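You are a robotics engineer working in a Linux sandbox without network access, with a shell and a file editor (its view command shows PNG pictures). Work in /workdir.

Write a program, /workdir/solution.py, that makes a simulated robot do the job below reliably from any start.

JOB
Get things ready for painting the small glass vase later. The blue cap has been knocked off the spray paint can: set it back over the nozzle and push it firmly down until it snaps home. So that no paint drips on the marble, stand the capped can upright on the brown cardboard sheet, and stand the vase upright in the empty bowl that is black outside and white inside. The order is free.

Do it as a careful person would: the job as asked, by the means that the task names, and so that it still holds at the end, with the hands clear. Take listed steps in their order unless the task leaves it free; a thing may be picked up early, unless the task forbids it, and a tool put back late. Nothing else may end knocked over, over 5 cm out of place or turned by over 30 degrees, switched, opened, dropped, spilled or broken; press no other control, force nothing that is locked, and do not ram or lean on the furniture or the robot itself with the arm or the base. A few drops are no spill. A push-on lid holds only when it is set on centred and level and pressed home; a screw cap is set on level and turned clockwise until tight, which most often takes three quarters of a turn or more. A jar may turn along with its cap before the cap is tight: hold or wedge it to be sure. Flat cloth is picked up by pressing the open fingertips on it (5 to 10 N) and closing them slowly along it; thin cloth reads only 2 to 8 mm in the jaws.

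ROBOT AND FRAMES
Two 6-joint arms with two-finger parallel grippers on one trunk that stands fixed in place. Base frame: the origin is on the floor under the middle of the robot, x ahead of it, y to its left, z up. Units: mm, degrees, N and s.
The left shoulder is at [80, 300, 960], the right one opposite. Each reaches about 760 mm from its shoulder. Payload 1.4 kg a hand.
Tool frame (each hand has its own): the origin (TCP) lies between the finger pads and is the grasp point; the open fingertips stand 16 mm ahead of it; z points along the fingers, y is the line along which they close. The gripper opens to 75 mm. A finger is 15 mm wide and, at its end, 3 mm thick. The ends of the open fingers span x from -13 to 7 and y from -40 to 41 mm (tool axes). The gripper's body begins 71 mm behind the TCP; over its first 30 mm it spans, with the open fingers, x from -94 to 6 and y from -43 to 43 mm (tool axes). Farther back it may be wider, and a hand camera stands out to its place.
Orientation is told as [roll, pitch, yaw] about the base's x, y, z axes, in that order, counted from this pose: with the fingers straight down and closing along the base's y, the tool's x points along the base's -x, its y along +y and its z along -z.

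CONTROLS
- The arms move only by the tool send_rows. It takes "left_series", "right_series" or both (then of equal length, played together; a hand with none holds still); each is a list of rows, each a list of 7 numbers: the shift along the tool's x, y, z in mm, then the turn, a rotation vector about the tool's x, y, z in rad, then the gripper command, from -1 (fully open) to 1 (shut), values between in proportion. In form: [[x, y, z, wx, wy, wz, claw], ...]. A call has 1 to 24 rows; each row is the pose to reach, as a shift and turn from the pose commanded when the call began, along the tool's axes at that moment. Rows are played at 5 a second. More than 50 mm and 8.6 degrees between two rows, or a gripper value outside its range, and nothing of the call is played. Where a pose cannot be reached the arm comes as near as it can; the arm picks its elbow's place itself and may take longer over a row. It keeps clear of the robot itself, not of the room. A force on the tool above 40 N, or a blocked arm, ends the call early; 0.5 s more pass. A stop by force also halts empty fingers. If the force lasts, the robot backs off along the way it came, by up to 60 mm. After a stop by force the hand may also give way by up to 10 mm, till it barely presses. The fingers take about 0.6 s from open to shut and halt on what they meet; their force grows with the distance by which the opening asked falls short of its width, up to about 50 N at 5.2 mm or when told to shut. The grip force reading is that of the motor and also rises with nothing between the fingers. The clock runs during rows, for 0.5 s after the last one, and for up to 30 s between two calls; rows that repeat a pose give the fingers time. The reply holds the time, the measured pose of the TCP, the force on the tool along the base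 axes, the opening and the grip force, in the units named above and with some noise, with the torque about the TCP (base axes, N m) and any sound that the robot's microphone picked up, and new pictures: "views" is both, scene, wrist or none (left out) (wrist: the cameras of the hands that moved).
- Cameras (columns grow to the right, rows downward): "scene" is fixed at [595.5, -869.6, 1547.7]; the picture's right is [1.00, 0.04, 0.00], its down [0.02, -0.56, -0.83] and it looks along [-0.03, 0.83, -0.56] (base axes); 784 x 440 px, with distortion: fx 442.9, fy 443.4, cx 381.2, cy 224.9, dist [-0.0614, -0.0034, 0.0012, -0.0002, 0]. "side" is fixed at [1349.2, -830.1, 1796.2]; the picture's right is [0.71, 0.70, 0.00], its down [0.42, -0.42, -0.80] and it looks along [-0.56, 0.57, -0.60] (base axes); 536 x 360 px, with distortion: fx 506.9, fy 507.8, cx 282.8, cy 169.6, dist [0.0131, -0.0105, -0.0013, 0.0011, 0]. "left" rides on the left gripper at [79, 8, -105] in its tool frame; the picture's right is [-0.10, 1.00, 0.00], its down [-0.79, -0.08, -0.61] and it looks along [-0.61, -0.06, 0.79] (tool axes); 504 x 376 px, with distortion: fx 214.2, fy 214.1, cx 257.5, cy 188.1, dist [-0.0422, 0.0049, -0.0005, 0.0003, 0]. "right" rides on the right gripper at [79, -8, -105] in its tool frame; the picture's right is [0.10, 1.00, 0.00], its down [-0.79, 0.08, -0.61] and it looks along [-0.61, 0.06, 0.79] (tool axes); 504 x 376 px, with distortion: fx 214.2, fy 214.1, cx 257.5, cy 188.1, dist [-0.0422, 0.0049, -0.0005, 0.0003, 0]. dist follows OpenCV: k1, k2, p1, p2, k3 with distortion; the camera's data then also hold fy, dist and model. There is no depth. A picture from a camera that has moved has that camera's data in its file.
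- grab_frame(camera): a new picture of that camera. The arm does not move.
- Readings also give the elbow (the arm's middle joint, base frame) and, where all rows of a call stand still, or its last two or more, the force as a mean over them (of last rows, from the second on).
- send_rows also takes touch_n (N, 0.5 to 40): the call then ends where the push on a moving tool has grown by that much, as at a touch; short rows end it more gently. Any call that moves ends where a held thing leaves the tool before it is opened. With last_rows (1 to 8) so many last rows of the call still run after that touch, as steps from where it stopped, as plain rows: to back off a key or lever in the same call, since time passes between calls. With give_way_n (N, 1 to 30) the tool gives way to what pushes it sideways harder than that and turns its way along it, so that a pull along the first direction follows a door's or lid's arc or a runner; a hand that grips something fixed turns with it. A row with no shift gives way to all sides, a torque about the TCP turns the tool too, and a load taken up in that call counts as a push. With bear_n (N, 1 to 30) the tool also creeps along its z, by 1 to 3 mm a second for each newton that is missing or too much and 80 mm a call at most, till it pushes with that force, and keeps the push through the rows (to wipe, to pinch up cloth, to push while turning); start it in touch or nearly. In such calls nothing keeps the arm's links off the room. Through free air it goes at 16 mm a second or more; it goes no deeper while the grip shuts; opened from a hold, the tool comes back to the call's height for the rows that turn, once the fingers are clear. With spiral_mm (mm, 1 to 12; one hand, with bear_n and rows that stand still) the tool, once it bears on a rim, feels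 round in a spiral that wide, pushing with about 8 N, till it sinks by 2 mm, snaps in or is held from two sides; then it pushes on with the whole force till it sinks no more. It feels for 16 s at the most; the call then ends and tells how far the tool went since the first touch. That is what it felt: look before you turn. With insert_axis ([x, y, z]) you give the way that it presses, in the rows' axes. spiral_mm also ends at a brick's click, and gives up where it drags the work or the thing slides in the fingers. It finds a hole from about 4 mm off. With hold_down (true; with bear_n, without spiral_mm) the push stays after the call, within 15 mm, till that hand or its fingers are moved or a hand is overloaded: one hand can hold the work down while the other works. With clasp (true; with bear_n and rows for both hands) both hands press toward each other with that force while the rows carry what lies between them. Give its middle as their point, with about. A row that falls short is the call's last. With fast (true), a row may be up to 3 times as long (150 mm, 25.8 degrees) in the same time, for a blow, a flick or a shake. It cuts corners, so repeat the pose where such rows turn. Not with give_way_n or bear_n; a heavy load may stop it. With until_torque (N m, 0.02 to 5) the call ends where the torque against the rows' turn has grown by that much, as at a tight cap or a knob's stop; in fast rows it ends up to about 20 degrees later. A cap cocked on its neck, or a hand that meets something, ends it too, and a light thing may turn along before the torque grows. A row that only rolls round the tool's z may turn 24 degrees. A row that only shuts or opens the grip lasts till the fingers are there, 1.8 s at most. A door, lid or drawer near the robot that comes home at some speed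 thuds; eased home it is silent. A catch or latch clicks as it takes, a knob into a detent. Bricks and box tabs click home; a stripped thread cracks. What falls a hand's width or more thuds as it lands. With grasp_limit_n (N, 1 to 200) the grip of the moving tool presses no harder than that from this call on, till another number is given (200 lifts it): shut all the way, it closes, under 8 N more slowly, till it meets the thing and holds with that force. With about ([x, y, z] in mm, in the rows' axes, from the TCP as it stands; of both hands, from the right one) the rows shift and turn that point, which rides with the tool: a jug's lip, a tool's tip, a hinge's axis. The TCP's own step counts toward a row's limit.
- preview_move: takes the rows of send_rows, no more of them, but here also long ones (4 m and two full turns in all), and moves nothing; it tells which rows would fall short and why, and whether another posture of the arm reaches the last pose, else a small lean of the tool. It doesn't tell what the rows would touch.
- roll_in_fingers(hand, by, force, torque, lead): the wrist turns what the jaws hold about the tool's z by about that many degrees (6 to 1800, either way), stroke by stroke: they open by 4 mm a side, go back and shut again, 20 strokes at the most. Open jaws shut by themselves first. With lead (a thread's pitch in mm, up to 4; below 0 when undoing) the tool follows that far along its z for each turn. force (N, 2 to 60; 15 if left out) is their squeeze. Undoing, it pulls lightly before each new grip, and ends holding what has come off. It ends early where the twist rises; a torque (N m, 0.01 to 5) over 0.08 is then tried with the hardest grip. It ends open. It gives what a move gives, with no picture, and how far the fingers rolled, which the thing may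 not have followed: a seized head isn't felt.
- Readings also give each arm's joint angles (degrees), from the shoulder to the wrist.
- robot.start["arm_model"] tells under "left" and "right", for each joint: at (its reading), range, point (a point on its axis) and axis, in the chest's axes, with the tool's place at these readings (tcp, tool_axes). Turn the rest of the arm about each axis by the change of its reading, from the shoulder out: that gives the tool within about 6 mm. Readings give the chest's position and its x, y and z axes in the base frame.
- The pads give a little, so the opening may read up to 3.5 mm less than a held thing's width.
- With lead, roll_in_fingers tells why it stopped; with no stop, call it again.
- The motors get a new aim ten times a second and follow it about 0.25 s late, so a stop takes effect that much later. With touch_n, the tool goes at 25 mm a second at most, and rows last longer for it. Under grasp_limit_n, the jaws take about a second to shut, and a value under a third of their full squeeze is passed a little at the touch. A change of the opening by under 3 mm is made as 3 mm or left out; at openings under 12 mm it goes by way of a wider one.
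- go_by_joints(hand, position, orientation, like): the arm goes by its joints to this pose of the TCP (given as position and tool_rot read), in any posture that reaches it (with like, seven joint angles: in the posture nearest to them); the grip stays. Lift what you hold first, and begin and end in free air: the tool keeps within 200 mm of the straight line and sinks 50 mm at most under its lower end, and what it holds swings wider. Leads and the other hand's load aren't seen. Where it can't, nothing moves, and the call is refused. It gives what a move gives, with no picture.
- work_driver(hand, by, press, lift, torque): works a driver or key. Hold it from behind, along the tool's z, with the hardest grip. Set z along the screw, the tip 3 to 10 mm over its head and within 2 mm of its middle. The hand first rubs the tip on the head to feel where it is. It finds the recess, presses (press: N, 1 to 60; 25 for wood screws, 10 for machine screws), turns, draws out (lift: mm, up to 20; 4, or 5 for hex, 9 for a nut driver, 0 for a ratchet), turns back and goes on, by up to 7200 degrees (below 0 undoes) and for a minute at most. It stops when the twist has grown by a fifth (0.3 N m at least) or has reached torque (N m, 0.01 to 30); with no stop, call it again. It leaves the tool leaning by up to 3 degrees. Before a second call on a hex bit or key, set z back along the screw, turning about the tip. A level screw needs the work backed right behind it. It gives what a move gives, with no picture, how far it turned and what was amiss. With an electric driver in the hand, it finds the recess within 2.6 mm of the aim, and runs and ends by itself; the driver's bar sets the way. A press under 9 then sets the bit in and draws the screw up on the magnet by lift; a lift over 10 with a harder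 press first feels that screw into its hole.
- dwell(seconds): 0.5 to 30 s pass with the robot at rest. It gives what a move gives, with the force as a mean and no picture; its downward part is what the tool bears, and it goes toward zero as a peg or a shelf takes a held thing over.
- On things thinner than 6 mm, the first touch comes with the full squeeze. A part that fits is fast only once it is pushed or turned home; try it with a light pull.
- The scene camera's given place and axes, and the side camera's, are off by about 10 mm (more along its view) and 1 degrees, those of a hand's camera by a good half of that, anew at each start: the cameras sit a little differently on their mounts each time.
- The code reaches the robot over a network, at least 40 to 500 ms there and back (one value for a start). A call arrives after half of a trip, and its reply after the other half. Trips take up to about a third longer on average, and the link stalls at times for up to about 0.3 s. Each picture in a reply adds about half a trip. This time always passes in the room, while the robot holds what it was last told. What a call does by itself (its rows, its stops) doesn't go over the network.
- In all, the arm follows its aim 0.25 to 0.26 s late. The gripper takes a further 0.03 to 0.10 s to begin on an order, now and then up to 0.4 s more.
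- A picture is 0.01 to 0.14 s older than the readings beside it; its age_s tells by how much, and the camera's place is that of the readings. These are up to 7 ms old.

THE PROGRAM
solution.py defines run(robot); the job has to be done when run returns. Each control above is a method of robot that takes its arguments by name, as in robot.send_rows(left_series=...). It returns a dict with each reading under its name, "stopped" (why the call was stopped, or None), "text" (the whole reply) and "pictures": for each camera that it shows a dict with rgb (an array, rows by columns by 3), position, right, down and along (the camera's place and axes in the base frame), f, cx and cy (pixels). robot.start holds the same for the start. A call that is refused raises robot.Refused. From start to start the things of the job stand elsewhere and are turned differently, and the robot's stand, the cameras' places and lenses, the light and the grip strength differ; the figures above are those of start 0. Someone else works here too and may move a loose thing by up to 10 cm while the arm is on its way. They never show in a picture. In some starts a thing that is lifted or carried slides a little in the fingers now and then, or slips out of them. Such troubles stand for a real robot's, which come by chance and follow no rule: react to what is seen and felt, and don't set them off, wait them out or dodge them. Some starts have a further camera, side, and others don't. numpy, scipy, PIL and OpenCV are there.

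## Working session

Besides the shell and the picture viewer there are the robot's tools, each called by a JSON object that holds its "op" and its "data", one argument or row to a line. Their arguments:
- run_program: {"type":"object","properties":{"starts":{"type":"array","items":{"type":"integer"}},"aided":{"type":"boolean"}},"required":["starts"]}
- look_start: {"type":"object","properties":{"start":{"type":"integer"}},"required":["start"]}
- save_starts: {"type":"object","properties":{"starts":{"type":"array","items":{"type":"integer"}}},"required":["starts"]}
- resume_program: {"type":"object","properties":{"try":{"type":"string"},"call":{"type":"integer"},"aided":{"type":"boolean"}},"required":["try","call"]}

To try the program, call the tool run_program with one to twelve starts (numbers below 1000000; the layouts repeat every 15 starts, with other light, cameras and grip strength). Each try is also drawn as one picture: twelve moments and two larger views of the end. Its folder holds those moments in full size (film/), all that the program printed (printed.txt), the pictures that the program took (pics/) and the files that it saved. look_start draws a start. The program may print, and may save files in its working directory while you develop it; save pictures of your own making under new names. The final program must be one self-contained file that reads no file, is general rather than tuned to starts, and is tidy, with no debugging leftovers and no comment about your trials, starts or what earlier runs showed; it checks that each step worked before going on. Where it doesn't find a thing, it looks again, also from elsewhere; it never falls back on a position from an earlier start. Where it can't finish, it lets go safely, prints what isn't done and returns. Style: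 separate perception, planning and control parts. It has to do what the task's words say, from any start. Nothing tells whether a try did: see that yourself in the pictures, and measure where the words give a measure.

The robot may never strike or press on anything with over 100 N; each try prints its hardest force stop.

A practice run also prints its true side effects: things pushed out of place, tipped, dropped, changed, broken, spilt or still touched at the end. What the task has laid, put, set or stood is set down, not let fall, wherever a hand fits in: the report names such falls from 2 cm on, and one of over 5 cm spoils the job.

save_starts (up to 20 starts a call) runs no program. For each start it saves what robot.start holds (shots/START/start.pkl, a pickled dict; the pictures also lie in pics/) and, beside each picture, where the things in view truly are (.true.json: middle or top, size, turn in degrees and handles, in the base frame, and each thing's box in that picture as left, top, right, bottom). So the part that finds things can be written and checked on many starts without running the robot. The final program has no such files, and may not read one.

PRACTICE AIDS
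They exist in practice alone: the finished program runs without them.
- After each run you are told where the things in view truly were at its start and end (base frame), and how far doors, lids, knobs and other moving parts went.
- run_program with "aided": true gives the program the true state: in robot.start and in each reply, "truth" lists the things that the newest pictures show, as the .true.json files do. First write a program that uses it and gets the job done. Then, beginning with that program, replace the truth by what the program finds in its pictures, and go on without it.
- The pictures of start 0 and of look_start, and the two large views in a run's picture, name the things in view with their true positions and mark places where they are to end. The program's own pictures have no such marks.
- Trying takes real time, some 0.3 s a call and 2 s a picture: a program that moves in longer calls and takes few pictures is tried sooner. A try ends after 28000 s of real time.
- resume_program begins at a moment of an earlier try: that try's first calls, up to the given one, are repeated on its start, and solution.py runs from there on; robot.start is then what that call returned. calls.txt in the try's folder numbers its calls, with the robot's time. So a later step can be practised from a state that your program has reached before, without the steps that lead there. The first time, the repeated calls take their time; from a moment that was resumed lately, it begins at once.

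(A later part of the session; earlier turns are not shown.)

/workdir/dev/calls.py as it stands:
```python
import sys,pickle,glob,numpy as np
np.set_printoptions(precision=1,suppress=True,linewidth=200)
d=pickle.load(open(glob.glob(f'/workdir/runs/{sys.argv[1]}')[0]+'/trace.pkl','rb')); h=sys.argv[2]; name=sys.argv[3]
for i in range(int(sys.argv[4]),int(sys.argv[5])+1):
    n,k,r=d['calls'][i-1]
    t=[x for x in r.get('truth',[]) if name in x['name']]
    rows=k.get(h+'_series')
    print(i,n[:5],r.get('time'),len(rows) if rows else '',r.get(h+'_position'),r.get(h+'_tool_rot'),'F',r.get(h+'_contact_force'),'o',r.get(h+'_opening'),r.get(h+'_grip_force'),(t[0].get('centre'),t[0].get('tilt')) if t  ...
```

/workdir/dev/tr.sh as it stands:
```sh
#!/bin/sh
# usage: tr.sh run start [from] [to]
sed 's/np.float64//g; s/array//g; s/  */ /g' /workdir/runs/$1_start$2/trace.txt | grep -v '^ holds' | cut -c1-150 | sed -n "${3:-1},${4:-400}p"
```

{"op": "run_program", "data": {
  "starts": [1,5],
  "aided": true
}}

```text
start 1: the program crashed; ended at 540 s after 317 calls; force stops 0; side effects: bud vase tipped; bud vase was dropped, not set down; picture: runs/019_start1/film.png
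truly, at the start (base frame, mm): spray paint can middle [493.0, -118.0, 998.0], turned 122.0 degrees; spray card top [645.0, -345.0, 913.0], turned 0.0 degrees; bud vase middle [488.0, 81.0, 968.0], turned -139.0 degrees; cereal bowl middle [696.0, 52.0, 944.0], turned 177.0 degrees; scrap cardboard sheet middle [645.0, -345.0, 912.0], turned 0.0 degrees; spray button middle [493.0, -118.0, 1096.0], slid to -0.0 (shut 0.0, open 3.0); lid middle [570.0, -20.0, 933.0], turned -90.0 degrees; top tool unit drawer middle [699.0, -567.0, 771.0], slid to 0.0 (shut 0.0, open 475.0); left pot cupboard door middle [502.0, 381.0, 484.0], turned to 0.0 degrees (shut 0.0, open 108.0); potting scoop middle [600.0, -700.0, 931.0], turned 0.0 degrees
truly, at the end (base frame, mm): spray paint can middle [493.0, -118.0, 998.0], turned 122.0 degrees; spray card top [645.0, -345.0, 913.0], turned 0.0 degrees; bud vase middle [665.0, 208.0, 940.0], turned 104.0 degrees; cereal bowl middle [696.0, 52.0, 944.0], turned 177.0 degrees; spray button middle [493.0, -118.0, 1096.0], slid to -0.0 (shut 0.0, open 3.0); scrap cardboard sheet middle [645.0, -345.0, 912.0], turned 0.0 degrees; lid middle [570.0, -20.0, 933.0], turned -90.0 degrees
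truly, parts that move: spray button slides from 0 (shut) to 3 (open) mm: -0 at the start, -0 to -0 on the way, -0 at the end; top tool unit drawer slides from 0 (shut) to 475 (open) mm: 0 at the start, 0 to 0 on the way, 0 at the end; left pot cupboard door turns from 0 (shut) to 108 (open) degrees: 0 at the start, 0 to 0 on the way, 0 at the end
empty bowl False  rival 0.02 [707.2  24.3]
cycle 0 T 485,77,910 /0
cycle 1 T 485,76,910 /0
Setback: the vase is not where it was
cycle 2 T 484,73,910 /0
>> 217 ['stopped in row 7 (left hand): the held thing left the tool; the commanded pose is now the measured one']
Setback: stopped in row 7 (left hand): the held thing left the tool; the commanded pose is now the measured one
>> 219 ['stopped (left hand): the held thing left the tool; the commanded pose is now the measured one']
Setback: the vase is nowhere to be seen
Setback: the vase is nowhere to be seen
in bowl False T 665,208,883 /100 T 696,52,910 /0
Traceback (most recent call last):
  File "/workdir/dev/trace.py", line 61, in run
    try: M.run(rec)
         ~~~~~^^^^^
  File "solution.py", line 26, in go
    hand.fetch(VASE,way); hand.arm.settle(hand.holding_at(way,t,up=18),50,across=2); hand.set_down(way,t); hand.park()
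    ~~~~~~~~~~^^^^^^^^^^
  File "/workdir/dev/trace.py", line 30, in g
    r=f(*a,**k)
  File "/workdir/dev/main.py", line 1213, in fetch
    self.arm.move(perch(self.name, poses[thing].p))
                                   ~~~~~^^^^^^^
KeyError: Thing(name='vase', radius=35, height=116, colour=4, anchors=(), coarse=<main.Lathe object at 0x7fdfc87f9850>, fine=<main.Lathe object at 0x7fdfc87f9950>)

start 5: the program crashed; ended at 465 s after 311 calls; force stops 0; side effects: bud vase tipped; bud vase was dropped, not set down; picture: runs/019_start5/film.png
truly, at the start (base frame, mm): spray paint can middle [505.0, -114.0, 998.0], turned -135.0 degrees; spray card top [645.0, -345.0, 913.0], turned 0.0 degrees; bud vase middle [520.0, 191.0, 968.0], turned -61.0 degrees; cereal bowl middle [671.0, 164.0, 944.0], turned -83.0 degrees; scrap cardboard sheet middle [645.0, -345.0, 912.0], turned 0.0 degrees; spray button middle [505.0, -114.0, 1096.0], slid to -0.0 (shut 0.0, open 3.0); lid middle [570.0, -20.0, 933.0], turned -90.0 degrees; top tool unit drawer middle [699.0, -567.0, 771.0], slid to 0.0 (shut 0.0, open 475.0); left pot cupboard door middle [502.0, 381.0, 484.0], turned to 0.0 degrees (shut 0.0, open 108.0); potting scoop middle [600.0, -700.0, 931.0], turned 0.0 degrees
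truly, at the end (base frame, mm): spray paint can middle [505.0, -114.0, 998.0], turned -135.0 degrees; spray card top [645.0, -345.0, 913.0], turned 0.0 degrees; bud vase middle [591.0, 320.0, 940.0], turned 91.0 degrees; cereal bowl middle [671.0, 164.0, 944.0], turned -83.0 degrees; spray button middle [505.0, -114.0, 1096.0], slid to -0.0 (shut 0.0, open 3.0); scrap cardboard sheet middle [645.0, -345.0, 912.0], turned 0.0 degrees; lid middle [570.0, -20.0, 933.0], turned -90.0 degrees
truly, parts that move: spray button slides from 0 (shut) to 3 (open) mm: -0 at the start, -0 to -0 on the way, -0 at the end; top tool unit drawer slides from 0 (shut) to 475 (open) mm: 0 at the start, 0 to 0 on the way, 0 at the end; left pot cupboard door turns from 0 (shut) to 108 (open) degrees: 0 at the start, 0 to 0 on the way, 0 at the end
empty bowl False  rival 0.10 [699.1 168.1]
Setback: the vase is not where it was
cycle 0 T 517,188,910 /0
cycle 1 T 516,189,910 /0
cycle 2 T 516,190,910 /0
>> 211 ['stopped in row 4 (left hand): the held thing left the tool; the commanded pose is now the measured one']
Setback: stopped in row 4 (left hand): the held thing left the tool; the commanded pose is now the measured one
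Setback: the vase is nowhere to be seen
Setback: the vase is nowhere to be seen
in bowl False T 591,320,882 /100 T 671,164,910 /0
Traceback (most recent call last):
  File "/workdir/dev/trace.py", line 61, in run
    try: M.run(rec)
         ~~~~~^^^^^
  File "solution.py", line 26, in go
    hand.fetch(VASE,way); hand.arm.settle(hand.holding_at(way,t,up=18),50,across=2); hand.set_down(way,t); hand.park()
    ~~~~~~~~~~^^^^^^^^^^
  File "/workdir/dev/trace.py", line 30, in g
    r=f(*a,**k)
  File "/workdir/dev/main.py", line 1213, in fetch
    self.arm.move(perch(self.name, poses[thing].p))
                                   ~~~~~^^^^^^^
KeyError: Thing(name='vase', radius=35, height=116, colour=4, anchors=(), coarse=<main.Lathe object at 0x7f30d3d79c50>, fine=<main.Lathe object at 0x7f30d3d79d50>)
```

```bash
cd /workdir/dev; sh tr.sh 019 1 | grep -n . | sed -n '/stand_vase/,+22p'; python3 calls.py 019_start1 left vase 208 220 | grep -v grab | cut -c1-190;  sh tr.sh 019 5 | sed -n '/stand_vase/,+16p'; python3 calls.py 019_start5 left vase 201 213 | grep -v grab| cut -c1-190
```

```text
68: stand_vase_in_bowl [call 191 t 329.0 cpu 93]
69: fetch vase [693.2 51.3 917.2] [call 191 t 329.0 cpu 93]
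70: fetch left vase left p75 a-27 [call 191 t 329.0 cpu 93]
71: v46 le sight vase 0.55 [486.6 75. 910.4] T 484,73,910 /0 rival 0.55 [488.2 74.3]
72: v47 le sight vase 0.56 [488.9 73.7 910.4] T 484,73,910 /0 rival 0.56 [488.6 74. ]
73: v48 le sight vase 0.52 [489.9 75.4 912. ] T 484,73,910 /0 rival 0.50 [489.9 75.7]
74: v49 le sight vase 0.59 [490.4 76.3 913.6] T 484,73,910 /0 rival 0.58 [491.9 75.4]
75: v50 le sight vase 0.60 [487.1 76.1 912. ] T 484,73,910 /0 rival 0.60 [488.4 75.3]
76: lifted w 1.5 fr [1.4 7.1 6.7 5.8 2.2 1.7]
77: v51 in_hand vase sup 0.57 None None o 37.7 T 486,72,944 /1
78: >> 217 369.3 ['stopped in row 7 (left hand): the held thing left the tool; the commanded pose is now the measured one']
79:PRINT Setback: stopped in row 7 (left hand): the held thing left the tool; the commanded pose is now the measured one
80: >> 219 371.8 ['stopped (left hand): the held thing left the tool; the commanded pose is now the measured one']
81: released can: T 493,-118,910 /0; cap: T 570,-20,910 /0; vase: T 665,208,883 /100;
82: stand_vase_in_bowl [call 223 t 381.2 cpu 99]
83: fetch vase [693.2 51.3 917.2] [call 223 t 381.2 cpu 99]
84: search vase None T 665,208,883 /100 rival 0.19 [636. 198.]
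85: search vase None T 665,208,883 /100 rival 0.16 [639. 201.]
86:PRINT Setback: the vase is nowhere to be seen
87: stand_vase_in_bowl [call 267 t 445.0 cpu 123]
88: fetch vase [693.2 51.3 917.2] [call 267 t 445.0 cpu 123]
89: search vase None T 665,208,883 /100 rival 0.19 [636. 199.]
90: search vase None T 665,208,883 /100 rival 0.16 [640. 202.]
208 dwell 353.3  [495.5, 71.1, 1004.1] [-0.4, -74.0, -25.8] F [-2.1, 1.4, -0.7] o 74.9 0.0 ([484.0, 73.0, 968.0], 0) 
210 send_ 355.6 1 [493.2, 71.0, 1002.4] [-0.4, -74.1, -25.9] F [4.6, -2.7, -0.5] o 74.9 0.1 ([484.0, 73.0, 968.0], 0) 
211 send_ 356.5 1 [493.2, 70.9, 1002.3] [-0.4, -74.1, -25.9] F [3.2, -1.3, -0.6] o 74.9 0.1 ([484.0, 73.0, 968.0], 0) 
212 send_ 357.4 1 [492.0, 71.9, 1000.7] [-0.4, -73.9, -25.9] F [3.5, -2.3, 0.1] o 74.9 0.1 ([484.0, 73.0, 968.0], 0) 
213 send_ 362.3 8 [491.9, 71.9, 1000.5] [-0.3, -74.1, -26.0] F [2.2, -0.8, -0.5] o 37.7 14.5 ([484.0, 74.0, 968.0], 0) 
214 send_ 364.0 5 [493.1, 71.2, 1034.9] [-0.5, -75.2, -25.8] F [0.5, 0.5, -3.8] o 37.7 14.3 ([486.0, 72.0, 1002.0], 1) 
215 dwell 365.2  [493.1, 71.2, 1035.6] [-0.5, -75.2, -25.8] F [0.1, 0.1, -4.2] o 37.7 14.5 ([486.0, 72.0, 1003.0], 1) 
217 send_ 369.3 7 [582.5, 90.0, 1093.6] [-0.2, -76.1, -21.0] F [-1.4, -0.3, 0.4] o 23.1 0.1 ([673.0, 191.0, 940.0], 100) stopped in row 7 (left hand): 
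218 dwell 371.0  [582.4, 90.1, 1093.4] [-0.2, -76.1, -21.0] F [-0.4, 0.7, 0.3] o 0.0 6.1 ([665.0, 208.0, 940.0], 100) 
219 go_by 371.8  [582.4, 90.1, 1093.4] [-0.2, -76.1, -21.0] F [-1.1, -0.2, 0.0] o 0.0 7.0 ([665.0, 208.0, 940.0], 100) stopped (left hand): the held 
220 send_ 374.5 8 [582.3, 89.7, 1093.4] [-0.2, -76.1, -21.1] F [0.0, -0.2, -0.8] o 74.9 0.1 ([665.0, 208.0, 940.0], 100) 
 stand_vase_in_bowl [call 186 t 284.1 cpu 82]
 fetch vase [675.1 165.1 917.4] [call 186 t 284.1 cpu 82]
 fetch left vase left p66 a-13 [call 186 t 284.1 cpu 83]
 v46 le sight vase 0.56 [522.9 192.3 909.2] T 516,190,910 /0 rival 0.50 [518.7 193.7]
 v47 le sight vase 0.50 [523.2 193.3 910.8] T 516,190,910 /0 rival 0.46 [574.9 180.3]
 v48 le sight vase 0.48 [526. 193.6 910.8] T 516,190,910 /0 rival 0.48 [526.2 194.3]
 v49 le sight vase 0.58 [526.3 194.5 912.4] T 516,190,910 /0 rival 0.56 [525. 195.6]
 v50 le sight vase 0.60 [524.3 197.2 912.4] T 516,190,910 /0 rival 0.62 [524.3 196.5]
 lifted w 0.7 fr [1.6 5.7 4.1 3.6 1.9 1.5]
 v51 in_hand vase sup 0.60 None None o 37.7 T 516,191,938 /1
 route vase [ 527. 196. 1036.] [ 527. 196. 1088.] [ 542. 193. 1088.] [ 557. 191. 1088.] [ 557. 191. 1088.]
 >> 211 319.0 ['stopped in row 4 (left hand): the held thing left the tool; the commanded pose is now the measured one']
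PRINT Setback: stopped in row 4 (left hand): the held thing left the tool; the commanded pose is now the measured one
 released can: T 505,-114,910 /0; cap: T 570,-20,910 /0; vase: T 591,320,882 /100;
 stand_vase_in_bowl [call 217 t 329.0 cpu 90]
 fetch vase [675.1 165.1 917.4] [call 217 t 329.0 cpu 90]
 search vase None T 591,320,882 /100 rival 0.21 [569. 317.]
 stand_vase_in_bowl [call 261 t 383.3 cpu 111]
 fetch vase [675.1 165.1 917.4] [call 261 t 383.3 cpu 111]
 search vase None T 591,320,882 /100 rival 0.20 [569. 317.]
 search vase None T 591,320,882 /100 rival 0.17 [568. 316.]
PRINT Setback: the vase is nowhere to be seen
 vase_is_in_bowl [call 305 t 450.0 cpu 134]
 glance bowl [call 305 t 450.0 cpu 134]
 v84 le sight bowl 1.00 [675.4 165.6 909.5] T 671,164,910 /0 
 vase_in_bowl False rival 0.13 [698.4 168.6] T 591,320,882 /100
PRINT in bowl False T 591,320,882 /100 T 671,164,910 /0
 fetch left vase left p79 a-12 [call 311 t 465.2 cpu 135]
END can: T 505,-114,910 /0; cap: T 570,-20,910 /0; bowl: T 671,164,910 /0; vase: T 591,320,882 /100; sheet: T 645,-345,910 /0; cpu 135
201 send_ 303.9 5 [525.4, 188.9, 1004.3] [-5.0, -65.5, -8.9] F [-3.0, 1.0, 0.6] o 74.7 0.1 ([516.0, 190.0, 968.0], 0) 
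202 dwell 304.9  [525.5, 188.9, 1004.4] [-5.0, -65.6, -8.9] F [-4.2, 0.4, -1.7] o 74.7 0.0 ([516.0, 190.0, 968.0], 0) 
204 send_ 306.7 1 [524.8, 190.9, 1004.5] [-5.2, -65.5, -9.1] F [6.5, -0.9, -1.6] o 74.7 0.0 ([516.0, 190.0, 968.0], 0) 
205 send_ 307.5 1 [523.8, 190.6, 1004.7] [-5.2, -65.8, -9.0] F [4.9, -1.9, 0.1] o 74.7 0.0 ([516.0, 190.0, 968.0], 0) 
206 send_ 312.1 8 [523.0, 190.4, 1003.5] [-5.3, -65.7, -8.9] F [1.6, 0.3, 0.3] o 37.7 11.3 ([516.0, 190.0, 968.0], 1) 
207 send_ 313.7 5 [525.6, 190.8, 1035.8] [-5.7, -66.8, -8.6] F [-1.1, -0.2, -4.0] o 37.7 11.8 ([519.0, 190.0, 1000.0], 1) 
208 send_ 314.4 1 [522.8, 190.4, 1031.6] [-5.4, -65.6, -8.9] F [-2.1, -0.5, 0.5] o 37.7 12.0 ([516.0, 191.0, 997.0], 1) 
209 dwell 315.5  [522.9, 190.5, 1031.7] [-5.4, -65.6, -8.9] F [-1.4, 1.0, -1.1] o 37.7 11.7 ([516.0, 191.0, 997.0], 1) 
211 send_ 319.0 4 [523.9, 191.1, 1093.1] [-5.5, -66.7, -8.7] F [1.1, -0.8, -0.1] o 14.8 0.2 ([599.0, 298.0, 940.0], 100) stopped in row 4 (left hand): 
212 dwell 320.5  [523.7, 190.8, 1092.9] [-5.5, -66.7, -8.9] F [0.1, 0.1, 0.1] o 0.0 0.1 ([591.0, 320.0, 940.0], 100) 
213 go_by 321.3  [523.7, 190.8, 1092.9] [-5.5, -66.7, -8.9] F [-0.9, 0.4, -0.1] o 0.0 0.0 ([591.0, 320.0, 940.0], 100) 
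```

```bash
cd /workdir; sed -n 205,213p runs/019_start5/calls.txt | cut -c1-260; cat > solution.py <<'E'
import numpy as np
def show(r,tag):
    t=[x for x in r.get('truth',[]) if 'vase' in x['name']]
    print(tag,r.get('time'),r.get('left_position'),'o',r.get('left_opening'),r.get('left_grip_force'),t and (t[0]['centre'],t[0]['tilt']),r['stopped'],[l for l in r['text'].split('\n') if 'heard' in l])
def run(robot):
    for k in range(3): show(robot.dwell(seconds=1),'dwell')
    p=np.radians(65.6)
    for k in range(12):
        r=robot.send_rows(left_series=[[-5*np.sin(p),0,-5*np.cos(p),0,0,0,1]]); show(r,'up')
    for k in range(3): show(robot.dwell(seconds=0.5),'dwell')
E
```

```text
205 307.5 s send_rows
206 312.1 s send_rows
207 313.7 s send_rows
208 314.4 s send_rows
209 315.5 s dwell
210 315.6 s grab_frame
211 319.0 s send_rows
212 320.5 s dwell
213 321.3 s go_by_joints
```

{"op": "resume_program", "data": {
  "try": "019_start5",
  "call": 210,
  "aided": true
}}

```text
start 5: the program ran to its end; ended at 334 s after 18 calls; force stops 0; side effects: bud vase tipped; picture: runs/020_start5/film.png
truly, at the start (base frame, mm): spray paint can middle [505.0, -114.0, 998.0], turned -135.0 degrees; spray card top [645.0, -345.0, 913.0], turned 0.0 degrees; bud vase middle [520.0, 191.0, 968.0], turned -61.0 degrees; cereal bowl middle [671.0, 164.0, 944.0], turned -83.0 degrees; scrap cardboard sheet middle [645.0, -345.0, 912.0], turned 0.0 degrees; spray button middle [505.0, -114.0, 1096.0], slid to -0.0 (shut 0.0, open 3.0); lid middle [570.0, -20.0, 933.0], turned -90.0 degrees; top tool unit drawer middle [699.0, -567.0, 771.0], slid to 0.0 (shut 0.0, open 475.0); left pot cupboard door middle [502.0, 381.0, 484.0], turned to 0.0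 degrees (shut 0.0, open 108.0); potting scoop middle [600.0, -700.0, 931.0], turned 0.0 degrees
truly, at the end (base frame, mm): spray paint can middle [505.0, -114.0, 998.0], turned -135.0 degrees; spray card top [645.0, -345.0, 913.0], turned 0.0 degrees; bud vase middle [569.0, 184.0, 966.0], turned -53.0 degrees; cereal bowl middle [671.0, 164.0, 944.0], turned -83.0 degrees; spray button middle [505.0, -114.0, 1096.0], slid to -0.0 (shut 0.0, open 3.0); lid middle [570.0, -20.0, 933.0], turned -90.0 degrees; clay plant pot middle [830.0, 400.0, 969.0], turned -90.0 degrees; scrap cardboard sheet middle [645.0, -345.0, 912.0], turned 0.0 degrees
truly, parts that move: spray button slides from 0 (shut) to 3 (open) mm: -0 at the start, -0 to -0 on the way, -0 at the end; top tool unit drawer slides from 0 (shut) to 475 (open) mm: 0 at the start, 0 to 0 on the way, 0 at the end; left pot cupboard door turns from 0 (shut) to 108 (open) degrees: 0 at the start, 0 to 0 on the way, 0 at the end
dwell 317.2 [523.0, 190.6, 1031.5] o 37.7 11.5 ([516.0, 191.0, 996.0], 1) None []
dwell 318.8 [523.0, 190.6, 1031.5] o 37.7 11.6 ([516.0, 191.0, 996.0], 1) None []
dwell 320.3 [523.0, 190.6, 1031.5] o 37.7 11.7 ([516.0, 191.0, 996.0], 1) None []
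up 321.1 [521.0, 191.0, 1029.6] o 37.7 12.0 ([514.0, 191.0, 994.0], 1) None []
up 321.8 [522.5, 190.6, 1035.6] o 37.7 11.2 ([515.0, 191.0, 1000.0], 1) None []
up 322.7 [522.1, 190.8, 1038.1] o 37.7 10.9 ([515.0, 191.0, 1002.0], 1) None []
up 323.4 [522.7, 191.1, 1042.3] o 37.7 11.4 ([515.0, 191.0, 1007.0], 1) None []
up 324.3 [522.9, 191.0, 1045.6] o 37.7 11.4 ([515.0, 191.0, 1010.0], 1) None []
up 325.0 [523.2, 191.1, 1049.8] o 37.7 12.0 ([515.0, 191.0, 1014.0], 2) None []
up 325.8 [523.5, 191.3, 1053.7] o 37.7 11.4 ([515.0, 191.0, 1018.0], 2) None []
up 326.6 [523.4, 190.8, 1058.3] o 37.7 11.6 ([515.0, 191.0, 1023.0], 2) None []
up 327.7 [525.1, 190.9, 1070.2] o 29.6 0.0 ([567.0, 178.0, 966.0], 41) stopped in row 1 (left hand): the held thing left the tool; the commanded pose is now the measured one []
up 329.4 [524.5, 190.7, 1072.7] o 0.0 0.1 ([569.0, 184.0, 966.0], 41) None []
up 330.1 [525.1, 191.2, 1074.7] o 0.0 0.1 ([569.0, 184.0, 966.0], 41) None []
up 330.9 [525.7, 190.6, 1081.5] o 0.0 0.1 ([569.0, 184.0, 966.0], 41) None []
dwell 331.9 [525.7, 190.6, 1081.6] o 0.0 0.2 ([569.0, 184.0, 966.0], 41) None []
dwell 333.0 [525.7, 190.6, 1081.8] o 0.0 0.2 ([569.0, 184.0, 966.0], 41) None []
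dwell 334.1 [525.8, 190.6, 1081.9] o 0.0 0.0 ([569.0, 184.0, 966.0], 41) None []
```

```bash
cd /workdir; grep -n 'left the tool' runs/*/printed.txt | cut -c1-90; grep -c . runs/016_start1/trace.txt; grep -n 'lifted\|left the tool\|PRINT\|fetch \(left\|right\)' runs/016_start1/trace.txt | cut -c1-130 | head -30; for r in runs/01[5-9]_*; do echo $r $(grep -c lifted $r/trace.txt) $(grep 'in_hand' $r/trace.txt | awk '{print $3}' | uniq -c | tr -s ' \n' ' '); done
```

```text
runs/014_start4/printed.txt:19:   >> 97 140.9 ['stopped in row 4 (right hand): the held th
runs/016_start1/printed.txt:9:>> 367 ['stopped in row 5 (left hand): the held thing left t
runs/016_start1/printed.txt:10:stopped in row 5 (left hand): the held thing left the tool;
runs/016_start1/printed.txt:13:>> 550 ['stopped in row 4 (left hand): the held thing left 
runs/016_start1/printed.txt:14:stopped in row 4 (left hand): the held thing left the tool;
runs/019_start1/printed.txt:6:>> 217 ['stopped in row 7 (left hand): the held thing left t
runs/019_start1/printed.txt:7:Setback: stopped in row 7 (left hand): the held thing left t
runs/019_start1/printed.txt:8:>> 219 ['stopped (left hand): the held thing left the tool; 
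runs/019_start5/printed.txt:6:>> 211 ['stopped in row 4 (left hand): the held thing left t
runs/019_start5/printed.txt:7:Setback: stopped in row 4 (left hand): the held thing left t
runs/020_start5/printed.txt:12:up 327.7 [525.1, 190.9, 1070.2] o 29.6 0.0 ([567.0, 178.0, 
244
12:   fetch right can right p65 a11 [call 32 t 42.6 cpu 64]
19:    lifted w 4.0 bias [ 0.1  0.  -0.  -0.   0.1  0. ]
32:   fetch right cap right p58 a29 [call 67 t 122.4 cpu 66]
39:    lifted w 0.1 bias [-0.1 -0.2  0.1  0.  -0.1 -0. ]
65:PRINT the can is not where it was
75:PRINT the can is not where it was
85:PRINT the can is not where it was
95:PRINT the can is not where it was
105:PRINT the can is not where it was
115:PRINT the can is not where it was
120:PRINT Not done: the can is not where it was
130:   fetch left vase left p75 a-51 [call 333 t 492.4 cpu 92]
133:PRINT the vase is 29 mm from where it was
140:   fetch left vase left p75 a-51 [call 345 t 517.8 cpu 93]
147:    lifted w 1.5 bias [-0.1  0.  -0.   0.1 -0.1 -0.1]
150:   >> 367 552.8 ['stopped in row 5 (left hand): the held thing left the tool; the commanded pose is now the measured one']
151:PRINT stopped in row 5 (left hand): the held thing left the tool; the commanded pose is now the measured one
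160:   fetch left vase left p75 a-51 [call 396 t 591.5 cpu 119]
167:    lifted w 1.5 bias [ 0.1 -0.3 -0.1  0.2  0.2 -0. ]
173:PRINT the bowl is not where it was
188:   fetch left vase left p75 a-51 [call 462 t 706.2 cpu 129]
195:    lifted w 1.5 bias [ 0.  -0.2  0.1  0.1  0.1 -0. ]
201:PRINT the bowl is not where it was
217:   fetch left vase left p75 a-51 [call 529 t 807.0 cpu 140]
224:    lifted w 1.5 bias [ 0.1  0.  -0.1  0.3  0.2 -0. ]
227:   >> 550 848.8 ['stopped in row 4 (left hand): the held thing left the tool; the commanded pose is now the measured one']
228:PRINT stopped in row 4 (left hand): the held thing left the tool; the commanded pose is now the measured one
238:PRINT the vase is nowhere to be seen
243:PRINT Not done: the vase is nowhere to be seen
runs/015_start4 3 2 can 6 cap 4 vase
runs/016_start0 2 2 can 6 cap
runs/016_start1 6 2 can 6 cap 8 vase
runs/016_start11 2 2 can 6 cap
runs/016_start13 6 2 can 6 cap 2 can 9 vase
runs/016_start3 5 2 can 6 cap 2 can 7 vase
runs/016_start7 4 8 can 3 vase
runs/017_start0 2 2 can 6 cap
runs/017_start1 3 2 can 6 cap 4 vase
runs/017_start11 3 2 can 6 cap 4 vase
runs/017_start5 3 2 can 6 cap 4 vase
runs/017_start7 4 2 can 6 cap 2 capped 4 vase
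runs/017_start8 3 2 can 6 cap 4 vase
runs/018_start1 0
runs/018_start7 0
runs/018_start8 0
runs/019_start1 4 10 vase
runs/019_start5 4 10 vase
```

View /workdir/runs/019_start5/film.png

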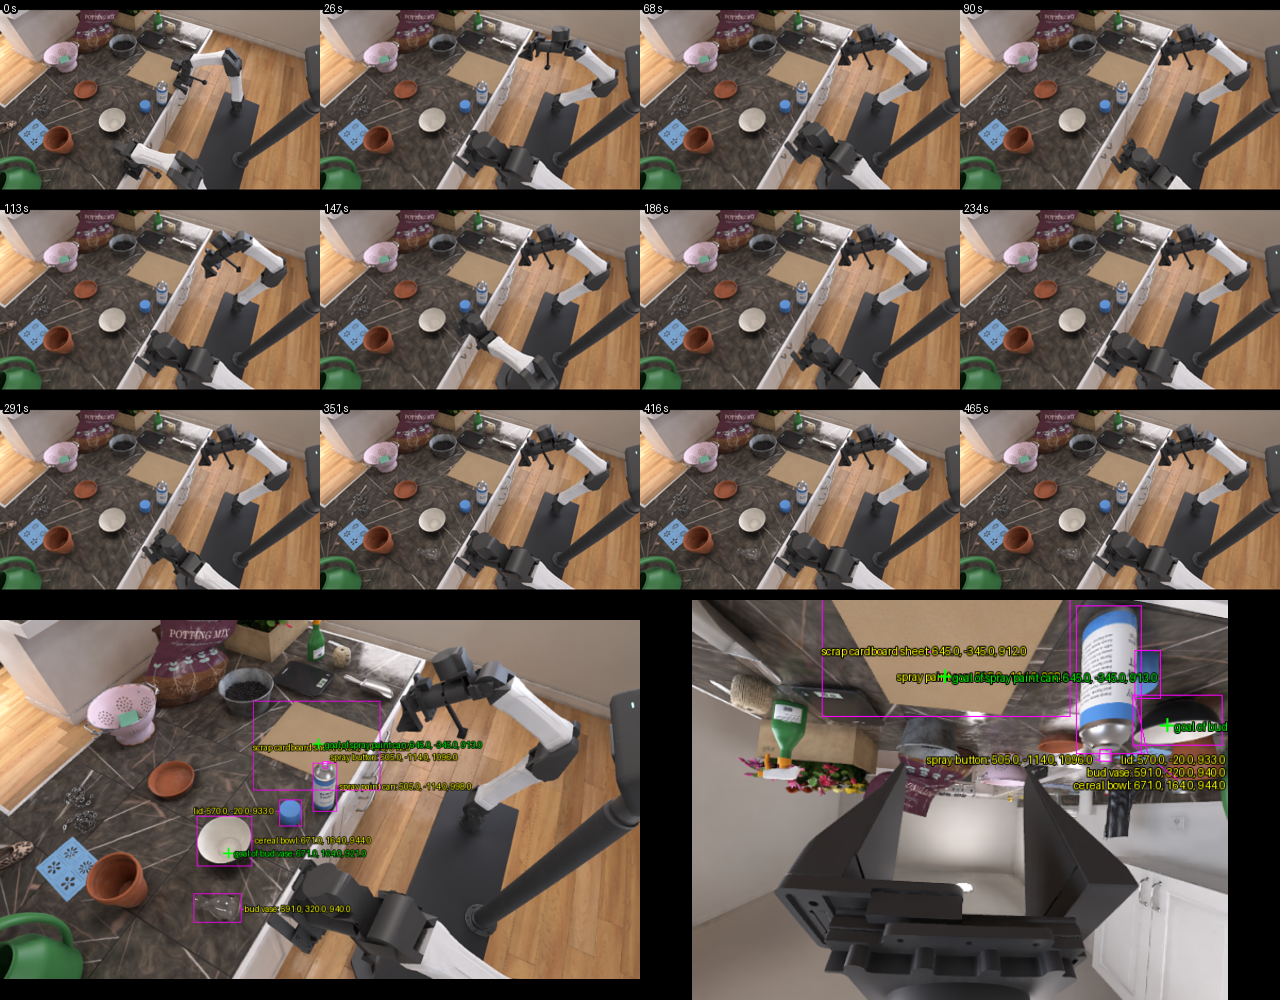

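```bash
cd /workdir; cat > dev/x9.py <<'E'
import numpy as np
F,BACK,DOWN=PARAMS
def show(r,tag):
    t=[x for x in r.get('truth',[]) if 'vase' in x['name']]
    print(tag,r.get('time'),r.get('left_position'),'o',r.get('left_opening'),r.get('left_grip_force'),t and (t[0]['centre'],t[0]['tilt']),(r['stopped'] or '')[:50],[l for l in r['text'].split('\n') if 'heard' in l])
def run(robot):
    p=np.radians(65.6); up=np.array([-np.sin(p),0,-np.cos(p)]); fw=np.array([-np.cos(p),0,np.sin(p)])
    row=lambda d,c:[*map(float,d),0,0,0,c]
    robot.send_rows(left_series=[row(-BACK*fw-DOWN*up,-1)]*3)
    show(robot.send_rows(left_series=[row(0*up,1)]*10,grasp_limit_n=F),'grip')
    show(robot.send_rows(left_series=[row(k*8*up,1) for k in range(1,6)]),'lift')
    r=robot.send_rows(left_series=[row(k*6*up,1) for k in range(1,12)]); show(r,'rise')
    show(robot.dwell(seconds=2),'dwell')
E
sed 's/PARAMS/4,0,0/' dev/x9.py > solution.py
```

```text
(no output)
```

{"op": "resume_program", "data": {
  "try": "019_start5",
  "call": 205,
  "aided": true
}}

```text
start 5: the program ran to its end; ended at 321 s after 5 calls; force stops 0; side effects: bud vase tipped; picture: runs/021_start5/film.png
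truly, at the start (base frame, mm): spray paint can middle [505.0, -114.0, 998.0], turned -135.0 degrees; spray card top [645.0, -345.0, 913.0], turned 0.0 degrees; bud vase middle [520.0, 191.0, 968.0], turned -61.0 degrees; cereal bowl middle [671.0, 164.0, 944.0], turned -83.0 degrees; scrap cardboard sheet middle [645.0, -345.0, 912.0], turned 0.0 degrees; spray button middle [505.0, -114.0, 1096.0], slid to -0.0 (shut 0.0, open 3.0); lid middle [570.0, -20.0, 933.0], turned -90.0 degrees; top tool unit drawer middle [699.0, -567.0, 771.0], slid to 0.0 (shut 0.0, open 475.0); left pot cupboard door middle [502.0, 381.0, 484.0], turned to 0.0 degrees (shut 0.0, open 108.0); potting scoop middle [600.0, -700.0, 931.0], turned 0.0 degrees
truly, at the end (base frame, mm): spray paint can middle [505.0, -114.0, 998.0], turned -135.0 degrees; spray card top [645.0, -345.0, 913.0], turned 0.0 degrees; bud vase middle [595.0, 322.0, 940.0], turned 87.0 degrees; cereal bowl middle [671.0, 164.0, 944.0], turned -83.0 degrees; spray button middle [505.0, -114.0, 1096.0], slid to -0.0 (shut 0.0, open 3.0); lid middle [570.0, -20.0, 933.0], turned -90.0 degrees; scrap cardboard sheet middle [645.0, -345.0, 912.0], turned 0.0 degrees; clay plant pot middle [830.0, 400.0, 969.0], turned -90.0 degrees
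truly, parts that move: spray button slides from 0 (shut) to 3 (open) mm: -0 at the start, -0 to -0 on the way, -0 at the end; top tool unit drawer slides from 0 (shut) to 475 (open) mm: 0 at the start, 0 to 0 on the way, 0 at the end; left pot cupboard door turns from 0 (shut) to 108 (open) degrees: 0 at the start, 0 to 0 on the way, 0 at the end
grip 313.8 [523.3, 191.0, 1003.5] o 37.7 7.1 ([517.0, 191.0, 968.0], 1)  []
lift 315.4 [519.6, 192.7, 1031.0] o 37.7 6.4 ([513.0, 192.0, 996.0], 1)  []
rise 318.2 [523.2, 192.8, 1094.6] o 22.6 0.0 ([608.0, 269.0, 940.0], 100) stopped in row 10 (left hand): the held thing left []
dwell 320.7 [523.3, 192.8, 1094.5] o 0.0 23.2 ([595.0, 322.0, 940.0], 100)  []
```

```bash
cd /workdir; sed 's/PARAMS/15,13,10/' dev/x9.py > solution.py
```

```text
(no output)
```

{"op": "resume_program", "data": {
  "try": "019_start5",
  "call": 205,
  "aided": true
}}

```text
start 5: the program ran to its end; ended at 321 s after 5 calls; force stops 0; side effects: bud vase is still touched; picture: runs/022_start5/film.png
truly, at the start (base frame, mm): spray paint can middle [505.0, -114.0, 998.0], turned -135.0 degrees; spray card top [645.0, -345.0, 913.0], turned 0.0 degrees; bud vase middle [520.0, 191.0, 968.0], turned -61.0 degrees; cereal bowl middle [671.0, 164.0, 944.0], turned -83.0 degrees; scrap cardboard sheet middle [645.0, -345.0, 912.0], turned 0.0 degrees; spray button middle [505.0, -114.0, 1096.0], slid to -0.0 (shut 0.0, open 3.0); lid middle [570.0, -20.0, 933.0], turned -90.0 degrees; top tool unit drawer middle [699.0, -567.0, 771.0], slid to 0.0 (shut 0.0, open 475.0); left pot cupboard door middle [502.0, 381.0, 484.0], turned to 0.0 degrees (shut 0.0, open 108.0); potting scoop middle [600.0, -700.0, 931.0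], turned 0.0 degrees
truly, at the end (base frame, mm): spray paint can middle [505.0, -114.0, 998.0], turned -135.0 degrees; spray card top [645.0, -345.0, 913.0], turned 0.0 degrees; bud vase middle [513.0, 194.0, 1063.0], turned -47.0 degrees; cereal bowl middle [671.0, 164.0, 944.0], turned -83.0 degrees; spray button middle [505.0, -114.0, 1096.0], slid to -0.0 (shut 0.0, open 3.0); lid middle [570.0, -20.0, 933.0], turned -90.0 degrees; scrap cardboard sheet middle [645.0, -345.0, 912.0], turned 0.0 degrees; clay plant pot middle [830.0, 400.0, 969.0], turned -90.0 degrees
truly, parts that move: spray button slides from 0 (shut) to 3 (open) mm: -0 at the start, -0 to -0 on the way, -0 at the end; top tool unit drawer slides from 0 (shut) to 475 (open) mm: 0 at the start, 0 to 0 on the way, 0 at the end; left pot cupboard door turns from 0 (shut) to 108 (open) degrees: 0 at the start, 0 to 0 on the way, 0 at the end
grip 313.8 [510.2, 194.2, 993.1] o 35.1 11.8 ([517.0, 191.0, 968.0], 1)  []
lift 315.4 [506.7, 195.3, 1021.1] o 35.1 12.9 ([512.0, 192.0, 995.0], 2)  []
rise 318.1 [508.0, 197.7, 1088.3] o 35.1 12.5 ([513.0, 194.0, 1063.0], 2)  []
dwell 320.7 [508.1, 197.8, 1088.7] o 35.1 12.4 ([513.0, 194.0, 1063.0], 2)  []
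```

```bash
cd /workdir; sed 's/PARAMS/15,-14,-14/' dev/x9.py > solution.py
```

```text
(no output)
```

{"op": "resume_program", "data": {
  "try": "019_start5",
  "call": 205,
  "aided": true
}}

```text
start 5: the program ran to its end; ended at 321 s after 5 calls; force stops 0; side effects: bud vase is still touched; picture: runs/023_start5/film.png
truly, at the start (base frame, mm): spray paint can middle [505.0, -114.0, 998.0], turned -135.0 degrees; spray card top [645.0, -345.0, 913.0], turned 0.0 degrees; bud vase middle [520.0, 191.0, 968.0], turned -61.0 degrees; cereal bowl middle [671.0, 164.0, 944.0], turned -83.0 degrees; scrap cardboard sheet middle [645.0, -345.0, 912.0], turned 0.0 degrees; spray button middle [505.0, -114.0, 1096.0], slid to -0.0 (shut 0.0, open 3.0); lid middle [570.0, -20.0, 933.0], turned -90.0 degrees; top tool unit drawer middle [699.0, -567.0, 771.0], slid to 0.0 (shut 0.0, open 475.0); left pot cupboard door middle [502.0, 381.0, 484.0], turned to 0.0 degrees (shut 0.0, open 108.0); potting scoop middle [600.0, -700.0, 931.0], turned 0.0 degrees
truly, at the end (base frame, mm): spray paint can middle [505.0, -114.0, 998.0], turned -135.0 degrees; spray card top [645.0, -345.0, 913.0], turned 0.0 degrees; bud vase middle [514.0, 193.0, 1061.0], turned -45.0 degrees; cereal bowl middle [671.0, 164.0, 944.0], turned -83.0 degrees; spray button middle [505.0, -114.0, 1096.0], slid to -0.0 (shut 0.0, open 3.0); lid middle [570.0, -20.0, 933.0], turned -90.0 degrees; scrap cardboard sheet middle [645.0, -345.0, 912.0], turned 0.0 degrees; clay plant pot middle [830.0, 400.0, 969.0], turned -90.0 degrees
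truly, parts that move: spray button slides from 0 (shut) to 3 (open) mm: -0 at the start, -0 to -0 on the way, -0 at the end; top tool unit drawer slides from 0 (shut) to 475 (open) mm: 0 at the start, 0 to 0 on the way, 0 at the end; left pot cupboard door turns from 0 (shut) to 108 (open) degrees: 0 at the start, 0 to 0 on the way, 0 at the end
grip 313.8 [535.1, 188.5, 1023.4] o 36.6 14.9 ([517.0, 191.0, 968.0], 1)  []
lift 315.4 [533.4, 189.3, 1043.4] o 36.6 15.1 ([513.0, 192.0, 988.0], 2)  []
rise 318.1 [533.6, 191.9, 1115.5] o 36.6 15.4 ([513.0, 193.0, 1060.0], 2)  []
dwell 320.7 [533.7, 192.0, 1115.8] o 36.6 14.9 ([514.0, 193.0, 1061.0], 2)  []
```

```bash
cd /workdir; cp dev/trace.py solution.py; cat > dev/sum.py <<'E'
import sys,glob,re,numpy as np
for d in sorted(glob.glob(f'/workdir/runs/{sys.argv[1]}_*'),key=lambda s:int(s.split('start')[1])):
    L=open(d+'/trace.txt').read().split('\n'); e=[l for l in L if l.startswith('END')][0]
    T={m[0]:np.array(m[1:4],float).tolist()+[m[4]] for m in re.findall(r'(\w+): T (-?\d+),(-?\d+),(\d+) /(\w+)',e)}
    df=lambda a,b:(np.array(T[a][:3])-T[b][:3]).astype(int).tolist()
    print(d.split('start')[1],'cap',df('cap','can'),'can',df('can','sheet'),'vase',df('vase','bowl'),'tilts',T['can'][3],T['cap'][3],T['vase'][3],'press',[l.split()[1] for l in L if re.match(r' +push [2-5]\d',l)],'o',sorted(set(re.findall(r'in_hand vase.* o (\S+)','\n'.join(L)))),[l[6:70] for l in L if l.startswith('PRINT')])
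E
```

```text
(no output)
```

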